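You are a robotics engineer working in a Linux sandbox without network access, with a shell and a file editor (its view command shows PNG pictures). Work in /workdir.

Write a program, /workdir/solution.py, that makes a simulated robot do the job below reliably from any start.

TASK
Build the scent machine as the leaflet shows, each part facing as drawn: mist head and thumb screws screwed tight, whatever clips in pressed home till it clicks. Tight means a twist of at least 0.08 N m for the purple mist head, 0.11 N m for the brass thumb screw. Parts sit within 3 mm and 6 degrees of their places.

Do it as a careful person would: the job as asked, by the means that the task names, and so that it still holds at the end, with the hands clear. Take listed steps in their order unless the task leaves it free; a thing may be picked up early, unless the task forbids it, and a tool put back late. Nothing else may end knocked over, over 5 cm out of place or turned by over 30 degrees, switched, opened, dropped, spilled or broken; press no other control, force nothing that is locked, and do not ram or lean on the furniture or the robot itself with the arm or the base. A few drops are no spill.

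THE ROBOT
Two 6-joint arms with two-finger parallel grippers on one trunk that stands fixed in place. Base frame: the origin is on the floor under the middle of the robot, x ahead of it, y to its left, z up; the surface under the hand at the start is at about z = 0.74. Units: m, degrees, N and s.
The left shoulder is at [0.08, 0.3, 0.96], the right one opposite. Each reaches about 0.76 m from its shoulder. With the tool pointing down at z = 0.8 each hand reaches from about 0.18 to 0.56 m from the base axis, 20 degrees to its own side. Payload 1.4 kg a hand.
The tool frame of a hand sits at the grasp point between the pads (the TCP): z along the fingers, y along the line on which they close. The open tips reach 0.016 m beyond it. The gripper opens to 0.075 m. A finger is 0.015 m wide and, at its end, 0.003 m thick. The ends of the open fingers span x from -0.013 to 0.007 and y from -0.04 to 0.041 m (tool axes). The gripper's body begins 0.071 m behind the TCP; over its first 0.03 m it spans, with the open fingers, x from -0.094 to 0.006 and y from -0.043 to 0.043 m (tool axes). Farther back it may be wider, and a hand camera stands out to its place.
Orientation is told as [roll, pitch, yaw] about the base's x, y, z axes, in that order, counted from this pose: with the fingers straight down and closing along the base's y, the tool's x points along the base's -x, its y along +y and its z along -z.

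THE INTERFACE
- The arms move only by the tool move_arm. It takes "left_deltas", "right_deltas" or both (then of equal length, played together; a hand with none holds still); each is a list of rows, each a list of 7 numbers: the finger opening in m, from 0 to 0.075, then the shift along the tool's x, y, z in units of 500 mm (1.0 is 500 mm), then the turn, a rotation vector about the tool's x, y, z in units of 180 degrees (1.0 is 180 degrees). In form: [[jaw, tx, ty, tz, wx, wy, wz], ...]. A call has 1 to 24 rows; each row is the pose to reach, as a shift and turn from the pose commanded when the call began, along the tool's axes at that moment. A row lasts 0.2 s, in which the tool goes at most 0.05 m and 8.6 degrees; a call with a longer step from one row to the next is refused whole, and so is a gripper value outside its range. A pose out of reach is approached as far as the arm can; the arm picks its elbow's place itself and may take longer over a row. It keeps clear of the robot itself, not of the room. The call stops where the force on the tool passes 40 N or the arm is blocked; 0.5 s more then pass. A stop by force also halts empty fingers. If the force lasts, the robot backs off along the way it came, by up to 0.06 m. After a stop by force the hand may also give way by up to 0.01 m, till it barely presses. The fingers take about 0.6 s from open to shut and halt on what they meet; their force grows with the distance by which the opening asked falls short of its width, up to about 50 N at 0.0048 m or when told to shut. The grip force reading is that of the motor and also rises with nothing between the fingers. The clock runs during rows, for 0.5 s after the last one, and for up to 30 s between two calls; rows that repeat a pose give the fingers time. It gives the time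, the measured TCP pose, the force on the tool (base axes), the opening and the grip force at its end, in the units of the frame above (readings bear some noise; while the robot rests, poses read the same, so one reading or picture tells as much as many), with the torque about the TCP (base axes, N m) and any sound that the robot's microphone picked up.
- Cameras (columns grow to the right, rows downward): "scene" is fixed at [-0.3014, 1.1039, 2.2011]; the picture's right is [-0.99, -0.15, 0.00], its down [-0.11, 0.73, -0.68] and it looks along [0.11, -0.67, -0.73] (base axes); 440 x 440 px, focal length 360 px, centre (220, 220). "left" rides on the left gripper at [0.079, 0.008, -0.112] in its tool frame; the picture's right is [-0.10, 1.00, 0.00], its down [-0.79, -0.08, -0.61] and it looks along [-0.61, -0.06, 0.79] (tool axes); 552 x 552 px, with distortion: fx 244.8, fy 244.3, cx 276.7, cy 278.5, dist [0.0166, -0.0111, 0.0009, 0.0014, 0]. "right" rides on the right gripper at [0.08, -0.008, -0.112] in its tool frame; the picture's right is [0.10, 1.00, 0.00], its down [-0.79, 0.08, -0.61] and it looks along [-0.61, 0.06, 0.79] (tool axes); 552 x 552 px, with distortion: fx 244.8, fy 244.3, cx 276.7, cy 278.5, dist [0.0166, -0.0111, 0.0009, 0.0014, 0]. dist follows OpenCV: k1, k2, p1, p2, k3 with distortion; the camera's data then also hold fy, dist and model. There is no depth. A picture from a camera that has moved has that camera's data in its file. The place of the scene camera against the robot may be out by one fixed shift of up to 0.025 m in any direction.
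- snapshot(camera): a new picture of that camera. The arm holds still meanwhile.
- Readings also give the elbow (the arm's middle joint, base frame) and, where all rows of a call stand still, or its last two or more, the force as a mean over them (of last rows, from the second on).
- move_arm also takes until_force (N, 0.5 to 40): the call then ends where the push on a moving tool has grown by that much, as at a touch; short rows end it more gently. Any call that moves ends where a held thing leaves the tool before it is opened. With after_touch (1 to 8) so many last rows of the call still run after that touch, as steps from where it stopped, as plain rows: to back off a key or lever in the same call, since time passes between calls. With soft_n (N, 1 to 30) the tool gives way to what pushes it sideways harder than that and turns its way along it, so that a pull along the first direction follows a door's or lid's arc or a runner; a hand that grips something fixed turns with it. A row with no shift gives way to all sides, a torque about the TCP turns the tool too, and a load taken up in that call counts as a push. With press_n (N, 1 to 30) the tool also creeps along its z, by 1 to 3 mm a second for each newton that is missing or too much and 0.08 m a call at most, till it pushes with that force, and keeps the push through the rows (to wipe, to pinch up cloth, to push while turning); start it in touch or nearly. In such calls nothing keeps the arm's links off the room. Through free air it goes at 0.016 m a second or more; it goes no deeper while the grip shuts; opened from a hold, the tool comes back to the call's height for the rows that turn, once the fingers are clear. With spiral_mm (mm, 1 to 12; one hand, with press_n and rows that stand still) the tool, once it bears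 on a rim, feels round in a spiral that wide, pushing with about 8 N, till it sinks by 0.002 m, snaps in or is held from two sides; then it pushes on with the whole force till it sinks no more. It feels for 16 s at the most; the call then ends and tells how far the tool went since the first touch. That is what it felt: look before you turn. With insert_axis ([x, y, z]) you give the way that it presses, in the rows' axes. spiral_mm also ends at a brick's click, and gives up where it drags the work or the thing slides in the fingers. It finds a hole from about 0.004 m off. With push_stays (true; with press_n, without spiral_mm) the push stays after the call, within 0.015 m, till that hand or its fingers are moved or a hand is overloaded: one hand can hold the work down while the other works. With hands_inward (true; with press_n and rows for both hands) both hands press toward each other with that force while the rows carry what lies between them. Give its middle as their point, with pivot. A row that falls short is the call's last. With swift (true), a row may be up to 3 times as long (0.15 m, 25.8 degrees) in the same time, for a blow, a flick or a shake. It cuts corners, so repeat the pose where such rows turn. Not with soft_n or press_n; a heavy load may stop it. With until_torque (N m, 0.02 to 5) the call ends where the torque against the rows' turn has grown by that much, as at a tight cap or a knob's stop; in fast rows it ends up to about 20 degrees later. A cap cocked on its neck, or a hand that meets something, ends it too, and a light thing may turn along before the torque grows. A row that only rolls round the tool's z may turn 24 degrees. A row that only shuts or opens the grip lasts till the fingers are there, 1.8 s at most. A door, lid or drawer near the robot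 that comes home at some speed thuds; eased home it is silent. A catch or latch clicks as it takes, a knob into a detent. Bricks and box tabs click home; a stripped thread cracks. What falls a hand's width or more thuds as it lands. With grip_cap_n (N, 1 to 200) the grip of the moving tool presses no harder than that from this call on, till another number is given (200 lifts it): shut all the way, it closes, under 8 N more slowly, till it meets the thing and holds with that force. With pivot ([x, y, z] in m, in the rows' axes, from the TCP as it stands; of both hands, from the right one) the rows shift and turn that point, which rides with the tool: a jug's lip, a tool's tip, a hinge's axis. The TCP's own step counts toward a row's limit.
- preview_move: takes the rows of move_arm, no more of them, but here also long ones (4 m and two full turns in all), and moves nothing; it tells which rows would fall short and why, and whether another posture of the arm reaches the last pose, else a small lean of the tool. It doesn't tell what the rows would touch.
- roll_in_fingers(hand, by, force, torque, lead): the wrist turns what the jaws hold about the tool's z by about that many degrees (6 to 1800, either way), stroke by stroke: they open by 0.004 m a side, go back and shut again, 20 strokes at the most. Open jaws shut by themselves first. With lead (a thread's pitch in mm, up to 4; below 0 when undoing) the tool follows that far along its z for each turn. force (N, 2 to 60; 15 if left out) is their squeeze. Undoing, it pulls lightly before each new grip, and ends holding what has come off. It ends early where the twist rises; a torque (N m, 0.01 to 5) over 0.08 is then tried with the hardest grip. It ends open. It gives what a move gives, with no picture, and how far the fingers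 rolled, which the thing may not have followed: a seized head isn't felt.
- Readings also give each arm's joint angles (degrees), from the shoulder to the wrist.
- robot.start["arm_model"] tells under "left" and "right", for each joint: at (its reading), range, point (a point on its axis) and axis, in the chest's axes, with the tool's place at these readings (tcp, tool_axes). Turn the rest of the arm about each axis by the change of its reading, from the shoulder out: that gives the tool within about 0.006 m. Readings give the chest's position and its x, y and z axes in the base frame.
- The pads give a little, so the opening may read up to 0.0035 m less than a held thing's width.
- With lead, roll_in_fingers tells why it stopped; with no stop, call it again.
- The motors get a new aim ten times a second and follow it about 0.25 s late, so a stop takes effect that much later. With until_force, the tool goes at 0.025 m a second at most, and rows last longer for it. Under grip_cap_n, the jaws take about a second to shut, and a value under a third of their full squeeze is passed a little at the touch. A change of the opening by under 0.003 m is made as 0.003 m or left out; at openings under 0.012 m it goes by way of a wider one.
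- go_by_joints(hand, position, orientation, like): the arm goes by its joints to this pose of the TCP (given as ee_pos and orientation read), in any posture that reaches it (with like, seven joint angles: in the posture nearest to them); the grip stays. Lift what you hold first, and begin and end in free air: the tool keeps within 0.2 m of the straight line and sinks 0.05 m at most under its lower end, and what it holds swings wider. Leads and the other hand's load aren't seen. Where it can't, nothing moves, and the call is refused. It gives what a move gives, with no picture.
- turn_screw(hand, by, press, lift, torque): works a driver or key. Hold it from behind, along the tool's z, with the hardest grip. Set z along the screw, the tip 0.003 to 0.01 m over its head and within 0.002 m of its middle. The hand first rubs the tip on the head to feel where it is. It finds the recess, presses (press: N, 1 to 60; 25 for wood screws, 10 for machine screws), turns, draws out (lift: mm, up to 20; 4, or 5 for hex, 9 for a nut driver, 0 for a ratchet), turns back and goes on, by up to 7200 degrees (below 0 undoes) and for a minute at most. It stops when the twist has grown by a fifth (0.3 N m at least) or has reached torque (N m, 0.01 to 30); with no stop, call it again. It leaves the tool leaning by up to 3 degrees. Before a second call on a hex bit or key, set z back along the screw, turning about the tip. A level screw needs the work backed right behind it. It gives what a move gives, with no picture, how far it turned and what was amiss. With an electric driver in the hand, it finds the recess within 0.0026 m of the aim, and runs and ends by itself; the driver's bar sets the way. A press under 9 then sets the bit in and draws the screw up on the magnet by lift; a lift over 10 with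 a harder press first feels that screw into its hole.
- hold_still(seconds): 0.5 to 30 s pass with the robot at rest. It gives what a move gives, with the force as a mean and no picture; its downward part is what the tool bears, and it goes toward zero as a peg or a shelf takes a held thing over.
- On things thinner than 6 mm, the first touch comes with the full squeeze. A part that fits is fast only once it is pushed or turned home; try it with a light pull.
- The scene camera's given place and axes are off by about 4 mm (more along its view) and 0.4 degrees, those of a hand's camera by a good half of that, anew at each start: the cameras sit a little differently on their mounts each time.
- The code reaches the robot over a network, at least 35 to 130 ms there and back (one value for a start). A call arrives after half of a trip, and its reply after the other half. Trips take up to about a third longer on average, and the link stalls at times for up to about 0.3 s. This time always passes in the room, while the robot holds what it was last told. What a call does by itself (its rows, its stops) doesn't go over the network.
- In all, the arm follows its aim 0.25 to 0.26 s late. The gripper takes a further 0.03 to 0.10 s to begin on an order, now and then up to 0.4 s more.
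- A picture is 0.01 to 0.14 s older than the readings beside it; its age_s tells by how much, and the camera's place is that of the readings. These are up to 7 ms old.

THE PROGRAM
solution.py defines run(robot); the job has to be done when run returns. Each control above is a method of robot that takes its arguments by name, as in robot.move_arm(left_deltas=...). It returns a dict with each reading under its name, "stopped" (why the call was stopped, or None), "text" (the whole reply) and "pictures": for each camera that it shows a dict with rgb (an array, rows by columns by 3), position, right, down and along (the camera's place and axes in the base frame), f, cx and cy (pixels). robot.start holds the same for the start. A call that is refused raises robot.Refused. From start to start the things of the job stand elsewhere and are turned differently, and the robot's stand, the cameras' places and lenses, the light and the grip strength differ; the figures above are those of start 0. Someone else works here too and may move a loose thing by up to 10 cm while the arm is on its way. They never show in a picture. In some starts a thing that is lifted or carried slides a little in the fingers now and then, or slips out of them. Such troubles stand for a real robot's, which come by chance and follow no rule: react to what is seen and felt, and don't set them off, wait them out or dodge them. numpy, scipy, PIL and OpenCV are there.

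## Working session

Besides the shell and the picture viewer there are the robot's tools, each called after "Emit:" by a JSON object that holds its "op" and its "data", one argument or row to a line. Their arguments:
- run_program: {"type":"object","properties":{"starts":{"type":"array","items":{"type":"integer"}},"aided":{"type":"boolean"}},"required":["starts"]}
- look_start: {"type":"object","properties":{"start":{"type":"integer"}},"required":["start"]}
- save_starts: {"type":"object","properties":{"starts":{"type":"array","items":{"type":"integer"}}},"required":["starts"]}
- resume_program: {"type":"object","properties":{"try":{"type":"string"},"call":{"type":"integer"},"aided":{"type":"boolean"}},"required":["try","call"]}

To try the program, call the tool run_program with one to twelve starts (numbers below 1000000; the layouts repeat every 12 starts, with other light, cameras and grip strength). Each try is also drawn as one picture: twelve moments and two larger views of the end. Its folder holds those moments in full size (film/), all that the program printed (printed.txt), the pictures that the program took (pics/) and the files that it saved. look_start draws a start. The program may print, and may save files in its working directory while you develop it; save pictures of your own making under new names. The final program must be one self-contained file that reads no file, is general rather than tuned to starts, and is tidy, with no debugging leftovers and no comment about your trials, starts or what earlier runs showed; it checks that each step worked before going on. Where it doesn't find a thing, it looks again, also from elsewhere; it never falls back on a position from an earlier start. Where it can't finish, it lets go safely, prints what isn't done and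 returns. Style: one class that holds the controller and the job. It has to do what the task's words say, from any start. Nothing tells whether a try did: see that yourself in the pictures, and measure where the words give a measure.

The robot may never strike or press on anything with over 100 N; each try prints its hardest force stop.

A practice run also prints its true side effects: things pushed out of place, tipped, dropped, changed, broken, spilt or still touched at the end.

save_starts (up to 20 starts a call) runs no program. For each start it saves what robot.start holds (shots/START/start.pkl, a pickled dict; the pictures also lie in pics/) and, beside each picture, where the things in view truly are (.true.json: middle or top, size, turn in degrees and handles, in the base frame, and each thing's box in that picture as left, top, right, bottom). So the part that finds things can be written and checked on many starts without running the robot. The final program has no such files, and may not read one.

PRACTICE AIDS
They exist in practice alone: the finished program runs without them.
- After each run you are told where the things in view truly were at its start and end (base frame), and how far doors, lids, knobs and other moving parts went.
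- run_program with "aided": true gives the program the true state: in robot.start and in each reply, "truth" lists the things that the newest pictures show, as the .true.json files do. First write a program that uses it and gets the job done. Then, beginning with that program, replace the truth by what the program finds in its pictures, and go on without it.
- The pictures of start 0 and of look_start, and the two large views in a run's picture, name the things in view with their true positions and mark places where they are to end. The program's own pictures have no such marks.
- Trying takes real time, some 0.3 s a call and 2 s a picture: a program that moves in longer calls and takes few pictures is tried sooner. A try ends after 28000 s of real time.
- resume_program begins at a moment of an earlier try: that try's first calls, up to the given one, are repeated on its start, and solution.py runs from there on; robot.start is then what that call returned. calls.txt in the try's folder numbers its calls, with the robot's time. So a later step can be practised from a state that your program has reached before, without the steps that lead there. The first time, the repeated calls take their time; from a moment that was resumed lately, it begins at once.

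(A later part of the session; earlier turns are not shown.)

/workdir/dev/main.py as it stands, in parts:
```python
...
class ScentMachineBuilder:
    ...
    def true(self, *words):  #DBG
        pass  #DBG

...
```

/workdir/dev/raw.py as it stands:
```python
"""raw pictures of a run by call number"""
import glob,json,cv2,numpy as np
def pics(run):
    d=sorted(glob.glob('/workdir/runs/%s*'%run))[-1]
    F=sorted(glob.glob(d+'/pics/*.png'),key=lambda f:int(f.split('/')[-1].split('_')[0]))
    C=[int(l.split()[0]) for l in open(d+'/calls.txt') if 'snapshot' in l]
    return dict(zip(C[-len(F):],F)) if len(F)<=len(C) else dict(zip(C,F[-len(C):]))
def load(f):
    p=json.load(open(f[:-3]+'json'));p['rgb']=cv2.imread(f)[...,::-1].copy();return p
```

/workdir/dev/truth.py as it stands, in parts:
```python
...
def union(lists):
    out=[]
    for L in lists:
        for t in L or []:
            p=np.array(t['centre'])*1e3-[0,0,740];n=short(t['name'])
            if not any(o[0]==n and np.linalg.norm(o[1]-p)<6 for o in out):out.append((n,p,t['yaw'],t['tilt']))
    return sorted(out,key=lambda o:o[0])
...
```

```bash
cd /workdir; cat src/b_shapes.py; ls runs/046_start55 | head -40; cat runs/046_start55/printed.txt | tail -20
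```

```text
# ---------------------------------------------------------------- the kit and the gripper

DECK, TRAY_FLOOR = 16.0, 6.0
SCREW_POSTS = (-34, 48), (96, -48)


def chassis_pieces():
    pieces = [box(230, 135, 0, 3, "grey"), box(217, 122, 3, DECK, "grey"),
              pocket(patch(37, 37, DECK, "grey", 68, 25), 13), pocket(disc(28, DECK, "grey", -12, 18), 13),
              pocket(patch(41, 13, DECK, "grey", -8, -22), 13), pocket(patch(41, 9, DECK, "grey", -8, -46), 13),
              pocket(patch(51, 3.4, DECK, None, 66, -20), 8),
              cylinder(12, DECK, 73, "grey", 45, -47), cylinder(6, 73, 88, "grey", 45, -47),
              cylinder(12, DECK, 46, "grey", 22, 18), cylinder(6, 46, 53.3, "grey", 22, 18)]
    for x, y in SCREW_POSTS:
        pieces += [cylinder(13, DECK, 76, "grey", x, y), disc(5.3, 76, None, x, y)]
    for s in (-1, 1):
        pieces += [box(2.8, 97.5, DECK, 28.5, "black", -75 + 27.4 * s),
                   cylinder(8.5, DECK, 29.5, "black", -75, 53.5 * s), cylinder(6, 29.5, 37.6, "black", -75, 53.5 * s)]
        pieces += [box(5.7, width, DECK, 23.3, "black", -75 + 19 * s, y)
                   for y, width in ((-47.4, 2.7), (-25.5, 9.8), (0, 9.8), (25.5, 9.8), (47.4, 2.7))]
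    return pieces


def tray_pieces(fittings):
    pieces = [box(260, 280, 0, 6, "grey")]
    for s in (-1, 1):
        pieces += [box(260, 3.5, 6, 10, "grey", 0, 138.25 * s), box(3.5, 273, 6, 10, "grey", 128.25 * s)]
    if not fittings:
        return pieces + [box(66, 122, 6, 11, "grey", -83, -70)] + [
            pocket(patch(52.4, 10.3, 11, "grey", -83, y), 2) for y in (-115, -85, -55, -25)]
    for x, length, width, top, slot in ((-85, 56, 26, 18, (41.5, 13.5)), (0, 56, 22, 18, (41.5, 9.5)),
                                        (85, 64, 18, 17, (51.5, 3.9))):
        pieces += [box(length, width, 6, top, "grey", x, -100), pocket(patch(*slot, top, None, x, -100), 10)]
    return pieces + [box(80, 24, 6, 20, "grey", 50, -30), disc(6, 20, None, 24, -30), disc(6, 20, None, 76, -30),
                     box(26, 26, 6, 46, "grey", 0, 100), disc(7, 46, None, 0, 100)]


def cover_pieces():
    holes = [(6.3, x, y) for x, y in SCREW_POSTS] + [(8, 45, -47), (12.8, 68, 25)]
    return [box(224, 129, 0, 77, "white"), box(59, 14.7, 77, 96, "wood", -2, -5)] + [
        disc(d, 77, None, x, y) for d, x, y in holes]


UPRIGHT = about("x", 90)  # stands flat pieces on edge, their upper faces toward -y
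SHAPES = {
    "parts tray": solid(tray_pieces(False), 3),
    "fittings tray": solid(tray_pieces(True), 3),
    "chassis": solid(chassis_pieces(), 2),
    "cover": solid(cover_pieces(), 2),
    "leaflet": solid([prism(rectangle(-210, 210, -96.5, -93, 0), rectangle(-210, 210, 38, 41.5, 265), "white")], 4),
    "strap": solid([box(16, 120, -5, 5, "red")] + [cylinder(6.4, -5.1, 5.1, None, 0, y) for y in (-53.5, 53.5)]),
    "cell": solid(placed(about("y", 90), [cylinder(14.5, -25, 9, "blue"), cylinder(14.5, 9, 24.2, "white")])),
    "mist head": solid([cylinder(29.6, -23.7, 11.7, "purple"), cylinder(9.6, 11.7, 23.7, "purple"),
                        cylinder(19, -23.8, -23, None)]),
    "card": solid(placed(UPRIGHT, [box(50, 38, -1.2, 1.2, "green"), box(14, 10.2, 1.2, 9, "black", -13, 1.8),
                                   patch(10.2, 10.2, 1.25, "black", 9.1, 5.7)]
                         + [box(2.7, 7.9, -1.3, 1.3, "gold", x, -15) for x in range(-20, 21, 5)])),
    "bridge": solid([box(50, 14, -7, 7, "orange")] + [cylinder(7, -7.1, -6.3, None, x) for x in (-17, 17)]),
    "bottle": solid([box(35, 35, -22.5, 12.5, "brown"), cylinder(17.5, 12.5, 23, "brown"), disc(8.5, 23, "brown")]),
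    "filter": solid([box(40, 8, -20, 20, "yellow"), box(33, 8.2, -16.5, 16.5, "white")]),
    "screw": solid([cylinder(4.8, -12, 1, "brass"), cylinder(20, 1, 12, "brass")]),
    "wheel": solid([cylinder(22, -7, 7, "black")]),
    "pump": solid([cylinder(27, -25, 0, None), cylinder(27, 0, 17, "white"), cylinder(6, 17, 25, "white")]),
    "tube": solid([cylinder(5.6, -23.5, 15, "white"), cylinder(14, 15, 23.5, "white")]),
    "fan": solid(placed(UPRIGHT, [box(40, 40, -6, 6, "black"), cylinder(13.6, -6.1, 6.1, "pale")])),
    "nozzle": solid([cylinder(22, -9.5, 1.5, None), cylinder(22, 1.5, 9.5, "white", top=10), disc(5, 9.5, "black")]),
}
# The ways in which each part can rest square on a flat top, the usual one first.
RESTING = {kind: about("x", [0, 90]) for kind in ("bottle", "pump", "nozzle", "filter", "fan", "wheel")} | {
    "strap": about("y", [0, 90]), "cell": about("y", [0, 90, 270]), "card": about("x", [90, 270, 0]),
    "bridge": about("x", [0]), "mist head": about("x", [90, 0, 180]), "screw": about("x", [0, 90, 180]),
    "tube": about("x", [0, 90, 180])}
COVER_TO_TRAY = at(y=-69)  # the kit comes with the cover on the back half of the parts tray
LANDMARKS = ("chassis", "parts tray", "fittings tray")
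HEAVY = "chassis", "cover"

# Sections through a finger, from the tip back: z, the span in x, and the span in y beyond half the opening.
FINGER = [(16, -4.5, 6.1, 0, 2.7), (5.6, -15.7, 5.7, 0.25, 5), (-8.4, -27.9, 4.9, 0.9, 8),
          (-28.4, -46.4, 5.2, 2.4, 16), (-50.4, -77.2, 4.9, 3.5, 25.4), (-58, -98, 5, 3.5, 28), (-72, -98, 5, 0, 28)]


def finger_pieces(jaw, sections=len(FINGER)):
    pieces = []
    for s in (-1, 1):
        rings = np.array([rectangle(x0, x1, *sorted((s * (jaw / 2 + y0), s * (jaw / 2 + y1))), z)
                          for z, x0, x1, y0, y1 in FINGER[:sections]])
        pieces += [prism(rings[0] - [0, 0, 0.9], rings[0], None)]
        pieces += [prism(back, front, None, rims=False) for front, back in zip(rings, rings[1:])]
    return pieces


HAND_BODY = [box(102, 88, -104, -70, None, -44), cylinder(70, -205, -104, None, -44),
             box(80, 30, -150, -122, None, 30), *placed(at(79, 0, -112) @ about("y", -37.7), [box(26, 44, -26, 2, None)])]
ONE_FINGER, BODY = solid(finger_pieces(0)[len(FINGER):], 20), solid(HAND_BODY, 20)
JAW_OPEN = 75.0


c
calls.txt
ck_s0.pkl
ck_s1.pkl
ck_s2.pkl
ck_s3.pkl
ck_s4.pkl
ck_s5.pkl
ck_stock.pkl
film
film.png
log.txt
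pics
printed.txt
solution.py
```

```bash
cd /workdir; cat dev/truth.py | head -40; grep -n "def right_way_up" -A32 src/d_search.py; grep -h "TRUE(ch) \(fan\|filter\|strap\|wheel\)" runs/046_start5[4689]/log.txt | awk '{print $2,$(NF-2),$NF}' | uniq | tr '\n' ';'; ls shots | tr '\n' ' '
```

```text
import pickle,numpy as np
SHORT={'chassis':'chassis','fan':'fan','filter':'filter','pump':'pump','bottle':'bottle','tube':'tube','cover':'cover','blue cell':'cell','strap':'strap','card':'card','bridge':'bridge','mist':'mist head','screw':'screw','wheel':'wheel','nozzle':'nozzle','fittings':'fittings tray','parts board':'parts tray','leaflet':'leaflet'}
def short(n): return ([v for k,v in SHORT.items() if k in n]+[n])[0]
def union(lists):
    out=[]
    for L in lists:
        for t in L or []:
            p=np.array(t['centre'])*1e3-[0,0,740];n=short(t['name'])
            if not any(o[0]==n and np.linalg.norm(o[1]-p)<6 for o in out):out.append((n,p,t['yaw'],t['tilt']))
    return sorted(out,key=lambda o:o[0])
if __name__=='__main__':
    for s in range(24,36):
        U=union(x['truth'] for x in pickle.load(open(f'../runs/011_start{s}/shots.pkl','rb')))
        print(s%12,len(U),'; '.join('%s %d,%d,%d y%d t%d'%(n,*p.round(),y,t) for n,p,y,t in U if n in('screw','card','tube','nozzle','wheel','bridge','fan','leaflet') and (t>4 or n in('nozzle','wheel','leaflet'))))
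206:def right_way_up(kind, views, T):
207-    """A part's pose, put right by its small features where its outline fits in several ways."""
208-    side = {"bridge": holes_side, "bottle": neck_side, "filter": pleats_way}.get(kind)
209-    return T @ side(views, T) if side else T
210-
211-
212-def dips_in(image, size):
213-    """By how much each pixel is darker than those around it, within that size, on all sides."""
214-    slant = np.eye(int(0.35 * size) * 2 + 1)
215-    lines = np.ones((1, size)), np.ones((size, 1)), slant, slant[::-1]
216-    return np.min([cv2.morphologyEx(image, cv2.MORPH_CLOSE, line.astype("u1")) for line in lines], 0) - image
217-
218-
219-def signs_of(kind, view):
220-    """How much each pixel suggests a part: by its colour, the nozzle also by its hole and the fan by its hub."""
221-    colour, grey = main_colour(SHAPES[kind]), view.image.min(2).astype("f4") / 64
222-    fits = colour_table()[view.codes, COLOUR_INDEX[colour]]
223-    signs = cv2.blur(fits, (3, 3))
224-    if colour in ("white", "black"):
225-        signs -= cv2.medianBlur((255 * fits).astype("u1"), 61) / 255
226-    if kind == "nozzle":
227-        return 0.25 * signs + cv2.dilate(np.clip(dips_in(grey, 13) / 50, 0, 1), np.ones((5, 5)))
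228-    if kind == "fan":
229-        return 0.3 * signs + 2 * cv2.blur(fits, (35, 35)) * np.clip(dips_in(-cv2.blur(grey, (5, 5)), 31) / 50, 0, 1)
230-    return signs
231-
232-
233-def calibrate(errors, sightings, mounts):
234-    """Fits the arms' errors and the landmarks' places to all sightings of landmarks; gives the errors."""
235-    marks = list({id(s.thing): s.thing for s in sightings}.values())
236-    usual = np.r_[[2.0] * 6, [0.5] * 3, 4, 4, 6, [0.8] * 3, [0.15] * 3]
237-    stacks = []
238-    for k, hand in enumerate(SIDE):
strap -180 1.0;strap -179 0.0;filter -179 1.0;filter -179 0.0;fan 1 2.0;fan 1 0.0;wheel -90 7.0;wheel -90 0.0;strap -180 1.0;strap -180 0.0;filter -1 3.0;filter -1 0.0;fan 1 2.0;fan 0 0.0;strap 179 5.0;strap 179 2.0;strap 179 0.0;filter -1 1.0;filter -1 2.0;filter -2 0.0;fan 0 2.0;fan 0 0.0;wheel 165 1.0;wheel 165 0.0;strap 0 2.0;strap 0 0.0;filter 0 2.0;filter -1 1.0;filter -1 0.0;fan -89 90.0;fan -90 90.0;fan -95 90.0;wheel -74 7.0;wheel -73 0.0;0 1 10 1000 11 111 12 123456 2 25 3 38 4 5 5005 6 7 77777 8 9 
```

```bash
cd /workdir/dev; python3 - <<'E'
import pickle,numpy as np
from truth import *
for s in range(24,36):
    U=union(x['truth'] for x in pickle.load(open(f'../runs/011_start{s}/shots.pkl','rb')))
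    print(s%12,'; '.join('%s %d,%d,%d y%d t%d'%(n[:5],*p.round(),y,t) for n,p,y,t in U if n in('strap','fan','filter','wheel','nozzle','screw','fittings tray','chassis')))
E
python3 lg.py 046_start59 560 800 'anchor|register|settled|snap|bear|lift|slid' | grep -i "fan\|plan\|TROUBLE\|handover" | cut -c1-170; cat ../runs/046_start59/calls.txt | tail -3; ls ../runs/046_start59
```

```text
0 chass 510,-123,44 y97 t0; fan 524,-286,20 y25 t0; filte 412,-449,28 y-90 t0; fitti 512,-449,23 y-90 t0; nozzl 405,333,9 y165 t0; screw 344,-450,12 y67 t0; screw 641,-508,18 y83 t0; strap 467,130,11 y0 t0; wheel 340,176,7 y90 t0
1 chass 575,-77,44 y43 t0; fan 544,-309,26 y-104 t0; filte 453,-375,28 y-90 t0; nozzl 501,89,9 y-149 t0; screw 423,-495,18 y59 t0; screw 666,-446,18 y-125 t0; strap 517,180,11 y0 t0
2 chass 586,16,44 y-174 t0; fan 573,-178,26 y-137 t0; filte 453,-275,28 y-90 t0; fitti 553,-275,23 y-90 t0; nozzl 472,297,15 y157 t0; screw 396,-312,12 y52 t0; screw 529,-457,12 y97 t180; strap 517,280,11 y0 t0; wheel 531,191,7 y-113 t0
3 chass 537,-105,44 y160 t0; fan 662,-350,6 y-56 t90; filte 396,-413,28 y-89 t0; screw 368,-355,18 y-166 t0; screw 443,-372,18 y112 t0; strap 467,130,11 y0 t0
4 chass 559,-75,44 y-162 t0; fan 434,-394,23 y92 t47; filte 455,-375,28 y-90 t10; nozzl 543,86,9 y13 t0; screw 748,-440,10 y169 t90; screw 575,-481,18 y-87 t0; strap 517,187,11 y-2 t0
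5 chass 604,-113,44 y-119 t0; fan 563,-440,26 y-47 t0; filte 440,-427,28 y-90 t0; nozzl 392,94,9 y103 t0; screw 624,-474,18 y-48 t0; screw 663,-459,18 y-85 t0; strap 517,130,11 y0 t0; wheel 478,180,13 y76 t0
6 chass 520,75,44 y175 t0; fan 413,-368,20 y175 t0; filte 453,-225,28 y-90 t0; fitti 553,-225,23 y-90 t0; nozzl 589,235,9 y122 t0; screw 696,-83,12 y30 t0; screw 399,-219,12 y-164 t0; strap 488,236,5 y88 t0; wheel 401,339,7 y-90 t0
7 chass 536,-5,44 y-30 t0; fan 612,-446,26 y-31 t0; filte 482,-342,28 y-88 t0; nozzl 395,273,9 y-62 t0; screw 403,-322,12 y-86 t0; screw 704,-175,12 y98 t0; strap 517,230,11 y0 t0; wheel 462,239,13 y9 t0
8 chass 506,51,44 y-93 t0; fan 401,-284,20 y106 t0; filte 471,-297,28 y-90 t0; nozzl 477,377,15 y-105 t0; screw 663,-352,18 y167 t0; screw 619,-364,18 y-34 t0; strap 518,292,11 y1 t0
9 chass 532,-69,44 y109 t0; fan 639,-338,26 y-105 t0; filte 453,-375,28 y-90 t0; screw 398,-253,12 y115 t0; screw 411,-457,12 y54 t18; strap 519,199,11 y166 t0
10 chass 566,-55,44 y-6 t0; fan 451,-322,26 y74 t0; filte 403,-375,28 y-90 t0; fitti 503,-375,23 y-90 t0; nozzl 410,90,9 y-70 t0; screw 356,-496,12 y110 t0; screw 624,-339,18 y33 t0; strap 467,180,11 y0 t0; wheel 378,193,13 y-109 t0
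11 chass 587,73,44 y-116 t0; fan 572,-387,6 y6 t90; filte 453,-225,28 y-90 t0; screw 462,-371,12 y155 t0; screw 415,-306,22 y71 t0; strap 517,330,11 y0 t0
610 STEP 7 fan
614 examine fan [(1.25, 0.83, ([0.9 , 1.55, 0.33, 0.79, 0.37, 0.41])), (1.3, 0.83, ([ 0.85, 1.6 , 0.46, -0.16, 0.31, 90.4 ]))]
614 plan fan 5.0 right 1 40 [ -0. -11. -13.5] tilts 0.5 90.0 z 24.0 [inf, inf, inf, 20.6, 5.1]
617 before fan 1.00 0.70 [-1.05 -2.14 -1.49 -1.14 -0.9 -0.57]
626 held fan 1.06 0.73 [-0.81 -0.03 1.21 -0.23 1.2 0.22]
626 handover 1.4 [460. 50. 150.] [ 0.3 0.8 -0.5 ] [ 0.0 -0.5 -0.8] 40
630 held fan 1.03 0.79 [-0.46 0.11 0.51 -0.46 1.37 0.17]
632 before fan 1.34 0.92 [ 0.03 -7.98 -4.12 1.53 -0.84 0.33]
637 TROUBLE the fingers shut to 49 mm on the fan
658 examine fan [(1.01, 0.82, ([ 2.14, 1.96, 0.47, -0.69, -0.46, 0.11])), (1.08, 0.82, ([ 2.13, 1.98, 0.62, 168.59, 60.8 , 0.21]))]
658 plan fan 5.6 right 1 40 [ -0. -12.5 -15.7] tilts 10.1 100.0 z 24.0 [inf, inf, inf, 21.6, 5.7]
660 before fan 0.93 0.79 [ 0.72 -3.24 -1.19 1.71 -0.61 -0.04]
667 held fan 0.96 0.77 [-0.18 0.11 0.73 0.24 3.05 -0.37]
667 handover 1.1 [460. 50. 150.] [ 0.3 0.9 -0.2] [ 0.3 -0.5 -0.7] 40
672 held fan 1.18 0.90 [-0.23 0.14 0.66 0.07 2.24 -0.2 ]
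674 before fan 1.40 0.93 [ 1.31 -9.12 -4.67 0.52 -1.05 0.75]
683 held fan 1.43 0.95 [-1.36 -0. 0.42 -0.1 0.1 0.16]
685 held fan 1.22 0.91 [-1.42 -0.02 0.58 -0.17 0.24 0.2 ]
687 held fan 1.09 0.84 [-1.44 -0.03 0.84 -0.22 0.87 0.23]
693 held fan 1.05 0.81 [-1.48 -0.03 0.97 -0.27 1.05 0.23]
693 TRUE(ch) fan [ -8. -25. 44.] yaw -89 tilt 90.0
713 held fan 0.79 0.59 [-2.06 -0.23 1.7 0.34 0.31 0.32]
715 held fan 0.96 0.74 [-2.33 -0.16 3.01 -0.05 2.09 0.21]
721 held fan 0.96 0.74 [-2.49 -0.15 3.46 -0.32 2.55 -0.08]
726 TRUE(ch) fan [ -8. -23. 43.] yaw -90 tilt 90.0
739 is_in fan 0.94 0.79 [ 1.12 0.28 -0.5 0.21 -0.74 0.14]
739 TRUE(ch) fan [ -8. -22. 24.] yaw -95 tilt 90.0
739 DONE 7 fan
744 plan bottle 2.1 right [] 35.0 [-4.8 0. 8.3] tilts 29.9 30.0 z 27.0 [inf, inf, 2.2, 20.4]
777 plan pump 2.3 right [] 27 [-6.8 0. 16.7] tilts 27.7 30.0 z 29.0 [8.1, 22.1, 2.4, 20.4]
1548 2671.3 s snapshot
1549 2675.8 s move_arm
1550 2676.7 s move_arm
c
calls.txt
ck_end.pkl
ck_s0.pkl
ck_s1.pkl
ck_s10.pkl
ck_s11.pkl
ck_s12.pkl
ck_s13.pkl
ck_s14.pkl
ck_s15.pkl
ck_s16.pkl
ck_s17.pkl
ck_s2.pkl
ck_s3.pkl
ck_s4.pkl
ck_s5.pkl
ck_s6.pkl
ck_s7.pkl
ck_s8.pkl
ck_s9.pkl
ck_stock.pkl
film
film.png
log.txt
pics
printed.txt
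solution.py
```

```bash
cd /workdir; cat dev/zoom.py | head -30; python3 dev/zoom.py 046_start59 617:276,200,110 632:276,200,110 674:276,200,110 683:276,200,110 660:276,200,110 626:276,200,110 && echo ok
```

```text
"""zoom.py run call[:u,v[,half]] ... : raw pictures (turned upright), zoomed"""
import sys;sys.path.insert(0,'/workdir/dev')
from raw import *
P=pics(sys.argv[1]);ims=[]
for a in sys.argv[2:]:
    k,_,r=a.partition(':');k=min(P,key=lambda n:abs(n-int(k)));u,v,h=(list(map(int,r.split(',')))+[90])[:3] if r else (276,370,180)
    im=cv2.imread(P[k])[::-1,::-1];im=cv2.getRectSubPix(np.ascontiguousarray(im),(2*h,2*h),(u,v))
    im=cv2.resize((np.clip(im/255*1.15,0,1)**.8*255).astype('u1'),(480,480),interpolation=cv2.INTER_CUBIC);cv2.putText(im,str(k),(3,14),0,.5,(0,255,255),1);ims.append(im)
c=min(len(ims),4)
while len(ims)%c:ims.append(ims[0]*0)
cv2.imwrite('/workdir/pics/m.png',np.vstack([np.hstack(ims[i:i+c]) for i in range(0,len(ims),c)]))
ok
```

```bash
cd /workdir; python3 dev/zoom.py 046_start59 617:276,290,90 632:276,290,90 674:276,290,90 683:276,300,90 660:276,290,90 626:276,300,90 672:276,300,90 614:276,370,70 && echo ok
```

```text
ok
```

View /workdir/pics/m.png

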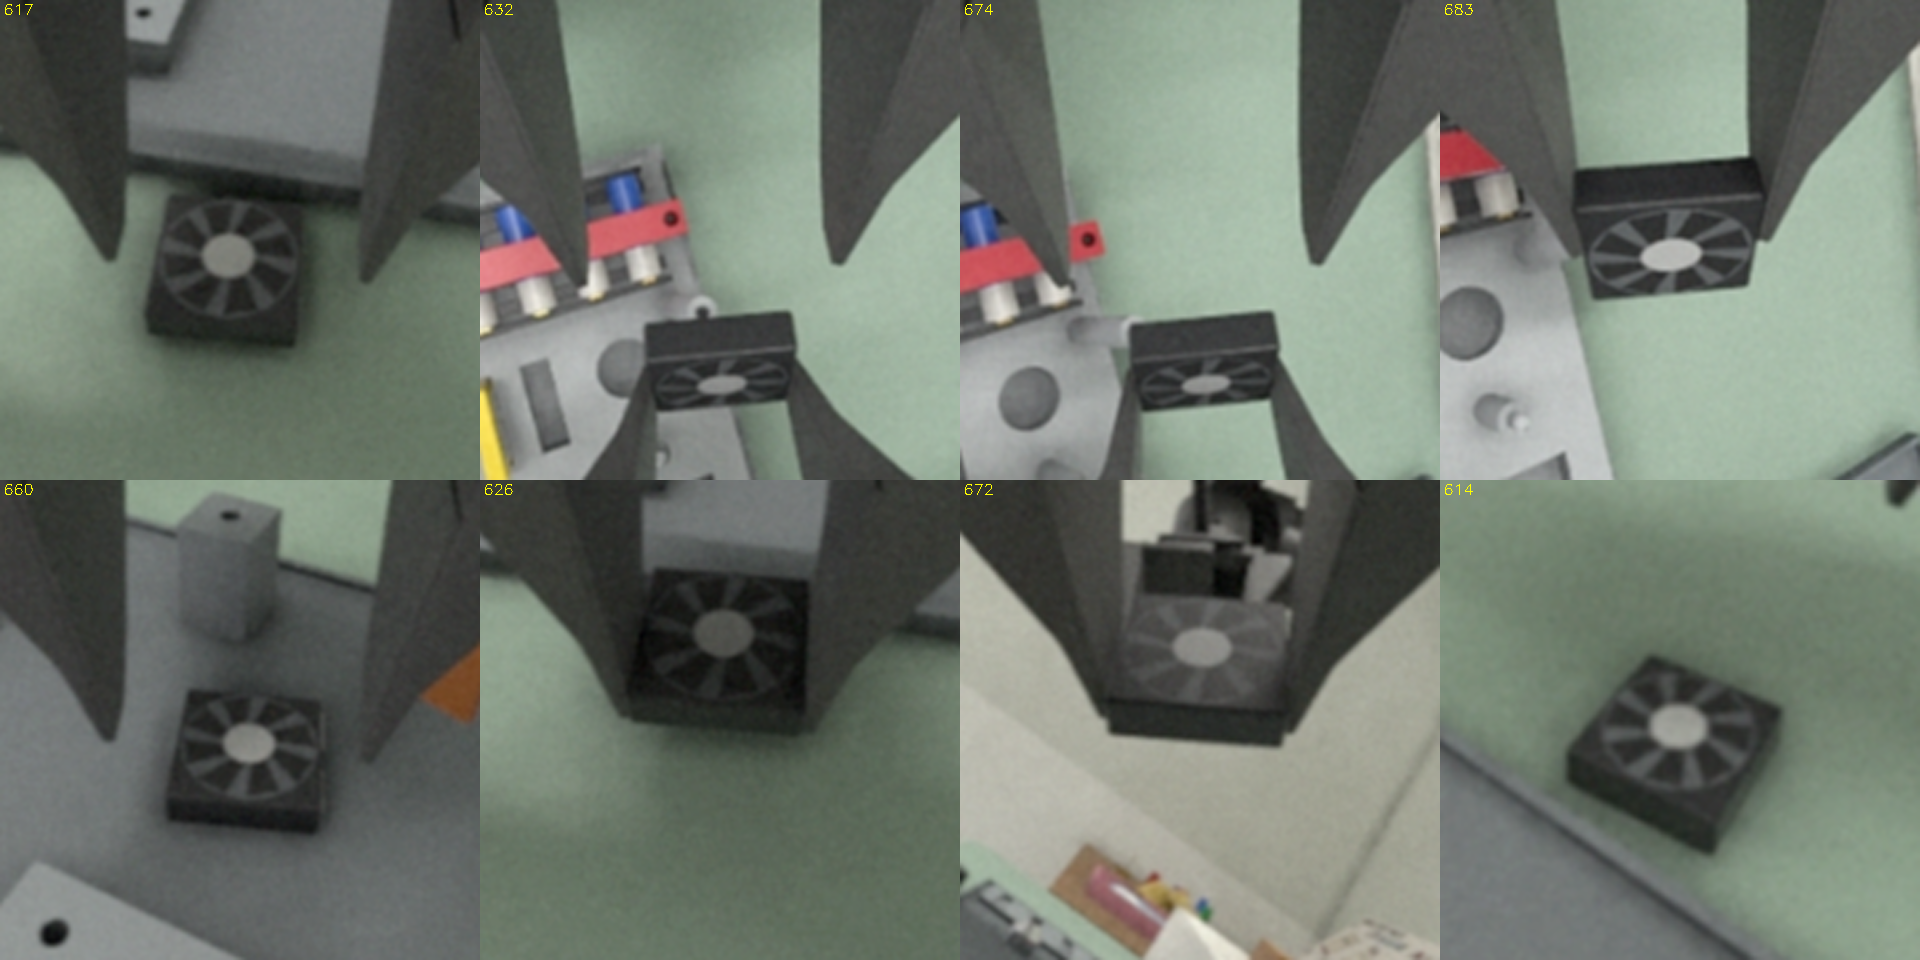

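```bash
cd /workdir; python3 dev/lg.py 046_start56 1140 1190 'anchor|snap' | cut -c1-170 | head -70
```

```text
1140 register 3 0.68 214.44 [-0.4 3.72 -1.27 0.06 0.02 0.01]
1142 register 3 0.76 321.24 [-0.29 -1.38 0.73 -0.05 -0.17 0.26]
1142 is_in screw 1.34 0.87 [ 0.94 0.08 -0.49 0.61 -0.94 -0.08]
1142 TRUE(ch) screw [-33.8 48.4 79. ] yaw -83 tilt 0.0
1142 DONE 14 screw
1142 CHECKPOINT s15 call 1142 clock 1885 real 1378 cpu 160
1142 STEP 15 screw
1147 examine screw [(1.25, 0.83, ([ 0.48, -0.3 , -0.21, 0.51, -0.66, 0.26])), (1.25, 0.83, ([ 0.48, -0.28, -0.24, 3.94, -2.63, -143.95]))]
1147 plan screw 1.7 right [] 20.0 [ 3.8 0. 13.0] tilts 21.8 20.0 z 86.0 [inf, inf, 1.8, 20.3]
1149 before screw 1.22 0.77 [ 1.3 -1.32 -0.2 -0.24 -0.13 -0.3 ]
1152 settled [0.2 0.0 0.9 0.1 0. 0.2]
#1153 t1904 r {n2, grip_cap_n: 45} F[-0.2, -0.6, -0.1] w18.8 g42
1158 held screw 0.33 0.14 [-0.12 0.01 0.44 -0.05 -1.62 0.02] slid 1.39 [-2.71 0.21 -2.11 -0.17 0.29 -0. ]
1160 register 5 0.86 483.82 [ 0.73 2.15 3.12 0.45 -0.52 -0.34]
1160 held screw 1.34 0.84 [ 0.17 -0. -0.17 0.11 0.04 -0.04]
1162 register 1 0.82 465.32 [-0.37 0.76 0.33 0.03 -0.09 0.07]
1162 held screw 1.39 0.89 [ 0.05 0.01 0. 0.14 0.03 -0.04]
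1164 settled [ 0.5 0.0 0.3 0.2 -0.4 -0.0]
1165 register 1 0.83 466.05 [ 0.14 0.18 0.15 -0.04 -0.07 -0.04]
1165 held screw 1.39 0.88 [ 0.08 0.01 0. 0.13 0.19 -0.04]
1170 settled [-0.3 -1.6 -2.0 -0.1 0.2 -0.1]
1170 TRUE(ch) screw [-33.8 48.4 79. ] yaw -83 tilt 0.0
1170 TRUE(ch) screw [ 95.9 -53.3 98. ] yaw 38 tilt 1.0
1175 bear 7 [-0.0 -0.6 -0.1 -0.2 0.3 0.0]
1175 lift [-0.9 -2.6 8.2]
#1176 t1943 r {n6, press_n: 7, spiral_mm: 6} F[1.0, 2.5, 9.4] w18.8 g42 the right went: [0.0009, -0.0001, 0.0]
1176 lift [ 0.4 -2.9 8.4]
#1180 t1947 r {n5} F[0.4, -0.4, -0.5] w27.7 g0 heard: thud
#1181 t1948 r {n4} F[-0.3, -1.0, 0.0] w75.0 g0 heard: thud, thud, thud
1182 register 3 0.61 481.26 [-2.16 -0.14 4.48 0.6 -0.39 -0.1 ]
1184 register 3 0.75 624.56 [ 0.92 -0.85 2.98 1.02 -0.34 -0.17]
1184 is_in screw 0.07 0.07 [ 0.58 -0.11 9.47 -0.21 -0.67 -0.55]
1184 TRUE(ch) screw [-34.8 48.4 79. ] yaw -83 tilt 0.0
1184 TROUBLE the screw does not sit in its place
1190 register 3 0.67 615.88 [-1.51 0.21 2.62 0.33 0.31 0.53]
```

View /workdir/pics/m.png

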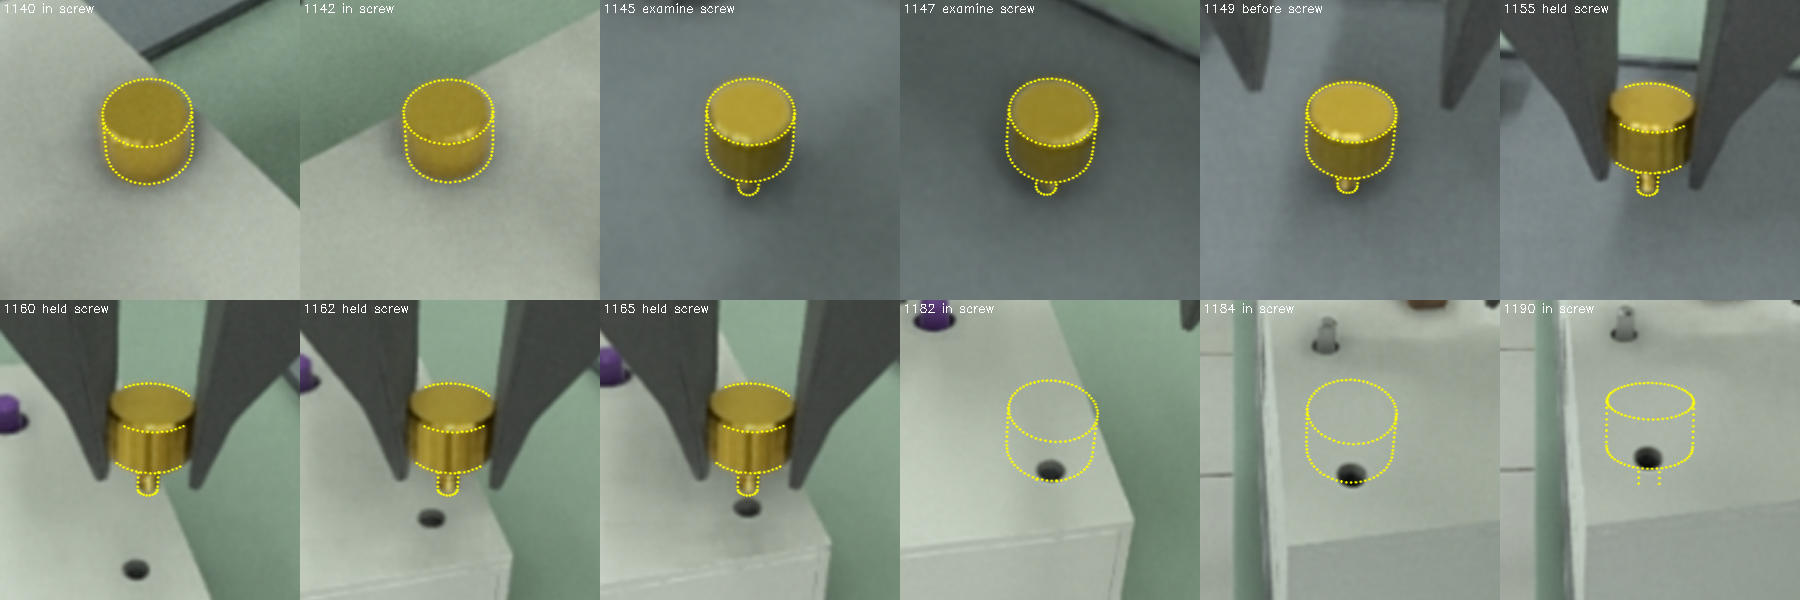

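```bash
cd /workdir; cat dev/ins.py | head -30; python3 dev/ins.py 046 screw wheel nozzle 'mist head' | cut -c1-200
```

```text
"""ins.py run [kinds]: each insertion attempt in one line"""
import sys,glob,re
K=sys.argv[2].split(',') if len(sys.argv)>2 else None
out=[]
for d in sorted(glob.glob('/workdir/runs/%s_*'%sys.argv[1])):
    L=[l.rstrip() for l in open(d+'/log.txt')];cur=None;n=0;kind=''
    for i,l in enumerate(L):
        m=re.match(r'#(\d+)',l)
        if m:n=m.group(1)
        if l.startswith('  STEP'):kind=l.split(None,2)[2];cur=None
        if l.startswith('  TRUE(ch)') and 'settled' in ''.join(L[i-5:i]) and 'is_in' not in ''.join(L[i-4:i]):
            if cur is None or cur['n']!=n:cur=dict(n=n,t=[],ev=[],k=kind,d=d[-2:]);out.append(cur)
            cur['t'].append(re.sub(r' +',' ',l.split(kind)[-1]))
        elif cur is not None:
            if l.startswith('  lift'):cur['ev'].append('%.1f,%.1f,%.1f'%tuple(map(float,re.findall(r'-?\d+\.?\d*',l))))
            if 'spiral' in l:cur['ev'].append('SP')
            if 'heard' in l:cur['ev'].append('CLICK')
            if l.startswith('  is_in') or l.startswith('  TROUBLE') or l.startswith('  register'):cur=None
for c in sorted(out,key=lambda c:c['k']):
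    if not K or c['k'] in K:print(c['d'],c['k'],'#'+c['n'],c['t'][-1],'|',' '.join(c['ev']))
54 screw #1032  [-35.19 46.62 103. ] yaw 77 tilt 4.0 | 1.5,1.1,3.5
54 screw #1204  [ 97.37 -48.43 99. ] yaw 59 tilt 2.0 | -1.5,1.4,3.0
56 screw #990  [-33.83 47.42 97. ] yaw -60 tilt 5.0 | 0.0,0.2,5.5
56 screw #1170  [ 95.95 -53.33 98. ] yaw 38 tilt 1.0 | -0.9,-2.6,8.2 SP 0.4,-3.0,8.4 CLICK CLICK
57 screw #1453  [-36. 45. 100.] yaw 79 tilt 1.0 | 0.2,-0.1,6.1 SP -0.1,-1.6,5.7
57 screw #1499  [-34. 47. 99.] yaw -97 tilt 2.0 | -0.2,-0.7,0.0
58 screw #1132  [-31.12 50.55 100. ] yaw 125 tilt 0.0 | -0.4,0.9,7.9 SP 1.7,-0.6,7.7
58 screw #1233  [-32.19 46.57 93. ] yaw 99 tilt 1.0 | 0.4,-0.1,5.5
58 screw #1407  [-34.16 48.6 79. ] yaw 78 tilt 0.0 | -0.7,0.8,7.4 SP 0.8,-0.9,6.9
59 screw #1144  [-34. 46. 97.] yaw -51 tilt 3.0 | -1.9,-1.1,9.4 SP 2.1,-4.1,4.9
59 screw #1323  [-33.17 47.59 79. ] yaw -71 tilt 0.0 | 0.0,-1.4,4.5
```

```bash
cd /workdir; python3 - <<'E'
import re
s=open('dev/ins.py').read()
s=s.replace("cur['ev'].append('SP')","cur['ev'].append('SANK' if 'sank' in l else 'SP-')").replace("if 'heard' in l:cur['ev'].append('CLICK')","if 'heard' in l:cur['ev'].append(l.split('heard:')[1].split('|')[0].strip())\n            if l.startswith('  bear') and l.split()[1]!='7':cur['ev'].append('b'+l.split()[1])")
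s=s.replace("if l.startswith('  is_in') or l.startswith('  TROUBLE') or l.startswith('  register'):cur=None","if l.startswith('  held'):cur['ev'].append('again');cur=None\n            elif l.startswith('  is_in'):cur['ev'].append('=> '+re.sub(r' +',' ',l.split(kind)[-1])[:32]);cur=None\n            elif l.startswith('  TROUBLE'):cur['ev'].append(l[:50]);cur=None")
s=s.replace("""'%.1f,%.1f,%.1f'%tuple(map(float,re.findall(r'-?\\d+\\.?\\d*',l)))""","""'%.1f'%list(map(float,re.findall(r'-?\\d+\\.?\\d*',l)))[2]""")
open('dev/ins.py','w').write(s)
E
python3 dev/ins.py 046 'screw,wheel,nozzle,mist head,tube,bridge,strap' | cut -c1-200
```

```text
54 bridge #750  [ 7.31 17.88 66. ] yaw 1 tilt 0.0 | 3.6 SANK 0.3 b13 snap b19   TROUBLE the machine is not where it was
56 bridge #689  [ 4.62 22.08 74. ] yaw -180 tilt 1.0 | 4.5 SP- 4.8 6.6 again
56 bridge #711  [ 4.69 18.08 72. ] yaw -179 tilt 0.0 | snap =>  1.19 0.83 [ 0.28 0.25 -0.5 0.08
57 bridge #1233  [ 9. 18. 66.] yaw -180 tilt 0.0 | 4.0 SP- 3.6 5.8 again
57 bridge #1253  [ 7. 17. 68.] yaw -180 tilt 1.0 | 3.8 SANK snap -2.2 =>  1.32 0.90 [ 0.41 0.18 -0.3 0.23
58 bridge #908  [ 6.33 18.89 72. ] yaw 0 tilt 1.0 | 4.2 SANK -0.1 b13 snap b19 =>  1.25 0.88 [ 0.07 0.31 -0.15 0.2
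59 bridge #886  [ 8. 19. 68.] yaw 0 tilt 1.0 | 4.9 SP- 4.9 8.4 again
59 bridge #906  [ 5. 18. 69.] yaw 0 tilt 0.0 | -2.5 b13 snap b19 =>  1.34 0.89 [ 0.44 -0.26 -0.38 -0
54 mist head #821  [64.53 29.88 93. ] yaw -117 tilt 3.0 | 1.7 =>  1.06 0.62 [-0.13 -0.23 3.49 -0.
56 mist head #765  [67.57 25.18 89. ] yaw 65 tilt 1.0 | 3.0 =>  1.17 0.67 [ 0.39 -0.27 3.48 -0.
57 mist head #1313  [67. 22. 94.] yaw 174 tilt 1.0 | 1.4 =>  1.04 0.61 [ 1.15 -2.6 3.27 -1.3
58 mist head #968  [64.41 22.88 91. ] yaw 111 tilt 1.0 | 1.1 =>  1.15 0.65 [ 0.05 -0.49 5.86 -0.
59 mist head #966  [69. 25. 94.] yaw -101 tilt 1.0 | 1.2 =>  1.11 0.66 [ 0.81 -1.13 4.58 0.1
54 nozzle #1426  [ 69.87 23.58 100. ] yaw 119 tilt 1.0 | 6.6 SANK snap 2.8 =>  0.76 0.62 [ 0.08 0.4 2.19 -1.34
58 nozzle #1682  [ 68. 25. 100.] yaw -125 tilt 1.0 | 6.4 SANK snap 2.4 =>  0.90 0.75 [-0.28 0.39 1.69 1.89
59 nozzle #1536  [ 69.44 24.79 101. ] yaw -93 tilt 1.0 | 5.2 b13 snap b19 =>  0.92 0.74 [-0.3 0.67 0.92 0.05 
54 screw #1032  [-35.19 46.62 103. ] yaw 77 tilt 4.0 | 3.5 =>  1.35 0.86 [ 1.6 1.72 3.36 1.57 
54 screw #1204  [ 97.37 -48.43 99. ] yaw 59 tilt 2.0 | 3.0 =>  1.36 0.87 [ 0.5 0.54 4.46 0.16 
56 screw #990  [-33.83 47.42 97. ] yaw -60 tilt 5.0 | 5.5 =>  1.28 0.81 [ 1.04 0.96 3.53 1.64
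56 screw #1170  [ 95.95 -53.33 98. ] yaw 38 tilt 1.0 | 8.2 SP- 8.4 thud thud, thud, thud =>  0.07 0.07 [ 0.58 -0.11 9.47 -0.
57 screw #1453  [-36. 45. 100.] yaw 79 tilt 1.0 | 6.1 SP- 5.7 =>  0.65 0.37 [ -2.87 -14.16 6.95 6
57 screw #1499  [-34. 47. 99.] yaw -97 tilt 2.0 | 0.0 =>  1.28 0.82 [ 0.59 -1.61 5.16 -0.
58 screw #1132  [-31.12 50.55 100. ] yaw 125 tilt 0.0 | 7.9 SP- 7.7 =>  0.13 0.13 [-0.23 0.11 11.88 1.5
58 screw #1233  [-32.19 46.57 93. ] yaw 99 tilt 1.0 | 5.5 =>  1.37 0.87 [ 0.58 0.74 3.91 0.44
58 screw #1407  [-34.16 48.6 79. ] yaw 78 tilt 0.0 | 7.4 SP- 6.9 =>  1.35 0.90 [ 0.01 0.43 4.37 -0.0
59 screw #1144  [-34. 46. 97.] yaw -51 tilt 3.0 | 9.4 SP- 4.9 =>  1.32 0.83 [ 0.35 0.79 3.95 1.4 
59 screw #1323  [-33.17 47.59 79. ] yaw -71 tilt 0.0 | 4.5 =>  1.31 0.85 [ 0.53 0.4 4.81 -0.2 
54 strap #431  [-75.01 0.31 47. ] yaw -180 tilt 1.0 | 2.6 SP- 1.7 b13 snap b19 =>  1.26 0.83 [ 0.4 0.05 0.26 0.42 
55 strap #541  [-74. -2. 47.] yaw -180 tilt 178.0 | 0.6 b13 b19 b25 b31 0.2 again
55 strap #564  [-74. -2. 46.] yaw -180 tilt 178.0 | 7.7 SP- 5.6 7.4 again
55 strap #583  [-73. 0. 48.] yaw -180 tilt 180.0 | 7.2 SANK 1.0 b13 b19 b25 b31 -0.7 again
55 strap #606  [-72. 0. 46.] yaw -180 tilt 179.0 | 7.9 SANK 0.6 =>  1.42 0.94 [-0.29 -0.19 0.91 -0.
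56 strap #421  [-74.97 -2.31 46. ] yaw -180 tilt 1.0 | 4.4 SANK snap 0.7 =>  1.41 0.94 [-0.06 -0.52 1.1 -0.2
57 strap #755  [-74. 0. 47.] yaw 0 tilt 6.0 | 8.9 SP- 7.5 9.1 again
57 strap #776  [-76. -1. 44.] yaw 1 tilt 2.0 | 1.7 b13 b19 snap b25 =>  1.38 0.92 [-0.08 -0.53 0.98 -0.
58 strap #603  [-73.99 1.29 46. ] yaw 179 tilt 5.0 | 9.8 SP- 8.2 8.2 again
58 strap #621  [-74.01 0.29 45. ] yaw 179 tilt 2.0 | 2.0 b13 b19 snap b25 =>  1.42 0.96 [ 0.04 -0.46 1.06 -0.
59 strap #519  [-74. 0. 44.] yaw 0 tilt 2.0 | 3.2 SP- 1.9 b13 snap b19 =>  1.42 0.95 [-0.08 -0.41 1.21 -0.
54 tube #696  [66.44 24.84 80. ] yaw -39 tilt 2.0 | 12.1 SP- 12.4 =>  0.95 0.84 [ 0.44 1.17 -0.02 1.4
56 tube #639  [68.55 26.2 79. ] yaw -46 tilt 1.0 | 10.1 SP- 9.7 =>  1.04 0.88 [ 0.73 0.52 -0.04 2.7
57 tube #1185  [67. 24. 80.] yaw 51 tilt 1.0 | 7.7 SP- 7.7 =>  1.18 0.92 [-0.24 -1.14 -0.22 1.
58 tube #858  [69.41 22.79 78. ] yaw -140 tilt 2.0 | 6.7 SP- 6.4 =>  1.12 0.86 [-0.4 0.91 -0.07 0.59
59 tube #838  [70. 28. 82.] yaw 118 tilt 1.0 | 8.8 SP- 8.6 =>  0.96 0.75 [ 1.01 -1.13 -0.03 1.
54 wheel #1385  [ 43.33 -48.54 103. ] yaw -90 tilt 7.0 | -0.9 b13 b19 b25 snap b31 =>  1.19 0.77 [ 0.25 0.3 0.35 0.26 
58 wheel #1582  [ 47. -46. 102.] yaw 165 tilt 1.0 | -2.1 snap b13 =>  1.25 0.81 [-0.01 -0.44 0.6 0.34
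59 wheel #1496  [ 44.19 -46.78 97. ] yaw -74 tilt 7.0 | 2.1 b13 snap b19 =>  1.35 0.86 [ 0.43 0.3 0.28 0.09 
```

```bash
cd /workdir; python3 - <<'E'
import json,glob
seen={}
for f in glob.glob('shots/*/pics/*.true.json')+glob.glob('start0/pics/*.true.json'):
    J=json.load(open(f));J=J if isinstance(J,list) else list(J.values())[0]
    for t in J:
        if 'size' in t:seen.setdefault(t['name'],set()).add(tuple(t['size']))
for k,v in seen.items():print(k,list(v)[:2])
E
for r in 54 56 58 59; do awk '/STEP 14/{p=1} p&&/register/{print $2,$3,$4,$0}' runs/046_start$r/log.txt | sed 's/.*\[//;s/\]//' | awk '{z+=$3;n++; if(n<=0)print} END{print z/n,n}'; done; grep -A400 "STEP 14" runs/046_start58/log.txt | grep "register 5\|register 3" | head
```

```text
0.0264286 56
1.04548 31
0.261692 65
-0.035614 57
  register 5 0.76 592.05 [ 0.59  1.72  0.99  0.34 -0.02 -0.22]
  register 3 0.62 326.29 [-1.59  1.65  0.03  0.54  0.27  0.06]
  register 3 0.79 295.05 [ 0.24  1.13  0.11  0.45 -0.26 -0.01]
  register 3 0.71 314.10 [ 1.89 -1.44 -0.6   0.04 -0.46 -0.65]
  register 3 0.47 292.44 [-1.32  2.03 -1.72  1.06  0.37  0.84]
  register 5 0.76 593.74 [0.55 1.23 0.76 0.38 0.01 0.42]
  register 3 0.75 277.67 [-0.74  0.45  0.56  0.26  0.08 -0.13]
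  register 3 0.74 315.90 [-0.16  0.86  0.77  0.71 -0.28  0.36]
  register 5 0.72 530.65 [-0.04 -0.25  0.7   0.5   0.18 -0.14]Traceback (most recent call last):
  File "<stdin>", line 5, in <module>
TypeError: 'float' object is not iterable
```

```bash
cd /workdir; head -c 900 start0/pics/000_left.true.json 2>/dev/null || ls start0/pics shots/0/pics; python3 - <<'E'
import json,glob
seen={}
for f in glob.glob('/workdir/shots/*/pics/*.true.json'):
    J=json.load(open(f))
    L=J if isinstance(J,list) else [v for v in J.values() if isinstance(v,list)][0]
    for t in L:
        if isinstance(t,dict) and 'size' in t:seen.setdefault(t['name'],set()).add(tuple(t['size']))
for k,v in seen.items():print(k,list(v)[:2])
E
```

```text
shots/0/pics:
000_left.json
000_left.png
000_left.true.json
000_right.json
000_right.png
000_right.true.json
000_scene.json
000_scene.png
000_scene.true.json

start0/pics:
000_left.json
000_left.png
000_right.json
000_right.png
000_scene.json
000_scene.png
scent machine chassis [(0.23, 0.135, 0.089)]
black fan [(0.04, 0.012, 0.04)]
yellow air filter [(0.04, 0.008, 0.04)]
air pump [(0.027, 0.027, 0.05)]
square oil bottle [(0.036, 0.036, 0.046)]
white suction tube [(0.014, 0.014, 0.047)]
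white cover [(0.224, 0.129, 0.097)]
blue cell [(0.05, 0.014, 0.015)]
red cell strap [(0.016, 0.12, 0.01)]
green circuit card [(0.05, 0.011, 0.038)]
orange air bridge [(0.05, 0.014, 0.014)]
purple mist head [(0.03, 0.03, 0.048)]
brass thumb screw [(0.02, 0.02, 0.024)]
silver nozzle [(0.022, 0.022, 0.019)]
```

```bash
cd /workdir; for r in 56 57 54 58 59 55; do grep -B2 -h "  behind" runs/046_start$r/log.txt | grep -v "^--" | grep -v "held thing left" | cut -c1-330 | grep -A1 "^#" | grep -v "^--" | tail -12; echo; done; sed -n '/^def nearest_joints/,/^def [a-m,o-z]/p' src/a_geom.py | head -40
```

```text
#1411 t2375 move_arm l {'left_deltas': 14} F[3.5, 0.1, 0.1] w74.3 g0 left hand out of reach, approached as far as the arm can: row 12 (row 12: the arm would meet the robot's body; short by 0.004 m and 0.0 degrees)
  behind (5.850709687758618, 0.517576688895703) [ 13.81 -19.65 163.04  -6.95  96.62   9.61] [ 0.11  1.13  0.83 -1.62  0.3   0.46]
#1610 t2725 move_arm l {'left_deltas': 10} F[-1.0, -0.5, 1.8] w74.3 g0 left hand out of reach, approached as far as the arm can: row 8 (row 8: the arm would meet the robot's body; short by 0.006 m and 0.0 degrees)
  behind (7.205925019101349, 0.5949841344744909) [ 46.13  -1.74 147.4   -0.38 116.18  37.09] [ 0.27  1.69  0.4  -1.52  0.58  0.37]
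#1710 t2899 move_arm l {'left_deltas': 10} F[3.3, -1.3, -0.3] w74.3 g0 left hand out of reach, approached as far as the arm can: row 8 (row 8: the arm would meet the robot's body; short by 0.006 m and 1.0 degrees)
  behind (6.1308735830747025, 0.9904287852160308) [ 13.85 -17.09 161.67  -6.96  97.14  10.56] [ 0.07 -1.43  2.2  -1.61 -0.22 -0.49]
#2042 t3500 move_arm l {'left_deltas': 13} F[3.4, 1.5, -1.5] w74.3 g0 left hand out of reach, approached as far as the arm can: row 11 (row 11: the arm would meet the robot's body; short by 0.007 m and 1.0 degrees)
  behind (7.642724692740304, 2.091081075297811) [-27.9  -10.73 157.36  -6.21  68.21 -23.67] [-0.56 -1.71  2.09 -1.04  0.83  1.38]
#2116 t3642 move_arm l {'left_deltas': 8} F[-0.5, 0.2, 0.5] w74.3 g0 left hand out of reach, approached as far as the arm can: row 6 (row 6: the arm would meet the robot's body; short by 0.005 m and 0.0 degrees)
  behind (6.643663071733408, 0.469212571660398) [ 46.01  -1.31 146.85   0.37 116.28  37.53] [ 0.38  1.26  0.95 -2.28  0.48 -0.08]

#258 t481 move_arm r {'right_deltas': 4} F[-4.1, -8.7, 3.4] w22.4 g0 
#259 t487 move_arm r {'right_deltas': 24} F[-6.1, -7.0, 11.2] w22.3 g0 
  behind (83.87919064610809, 10.057003510360243) [ 65.26  82.8   27.73  25.21 113.04  53.36] [-0.79  4.49  2.38  3.15 -0.39 -0.06]
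#345 t650 move_arm r {'right_deltas': 7} F[-3.1, -5.3, 8.5] w30.9 g0 
#346 t656 move_arm r {'right_deltas': 24} F[-2.1, -3.6, 18.3] w30.9 g0 
  behind (104.01492850546411, 9.37273792871241) [61.56 83.57 23.98 30.12 98.49 52.07] [-0.38  6.58  3.78 -1.01  0.46  0.06]
#1514 t2497 move_arm r {'right_deltas': 20} F[-5.0, -2.9, -0.7] w33.7 g0 stops so far: 1, the hardest at 40 N | stopped in row 19 (right hand): the force on the tool passed its limit at 40 N (the readings are from after the stop)
  behind (46.19416362247876, 8.023356101990549) [28.   67.11 29.32 82.6  89.3  49.81] [-0.27  6.06 -1.55  3.5   0.41 -0.01]





def nearest_joints(hand, T):
    """Joint angles within the limits that bring the tool to T, or near it with the elbow still bent."""
    return np.clip(inverse(hand, T, 14)[0], JOINT_MIN, JOINT_MAX)


def joint_give(hand, q, point):
```

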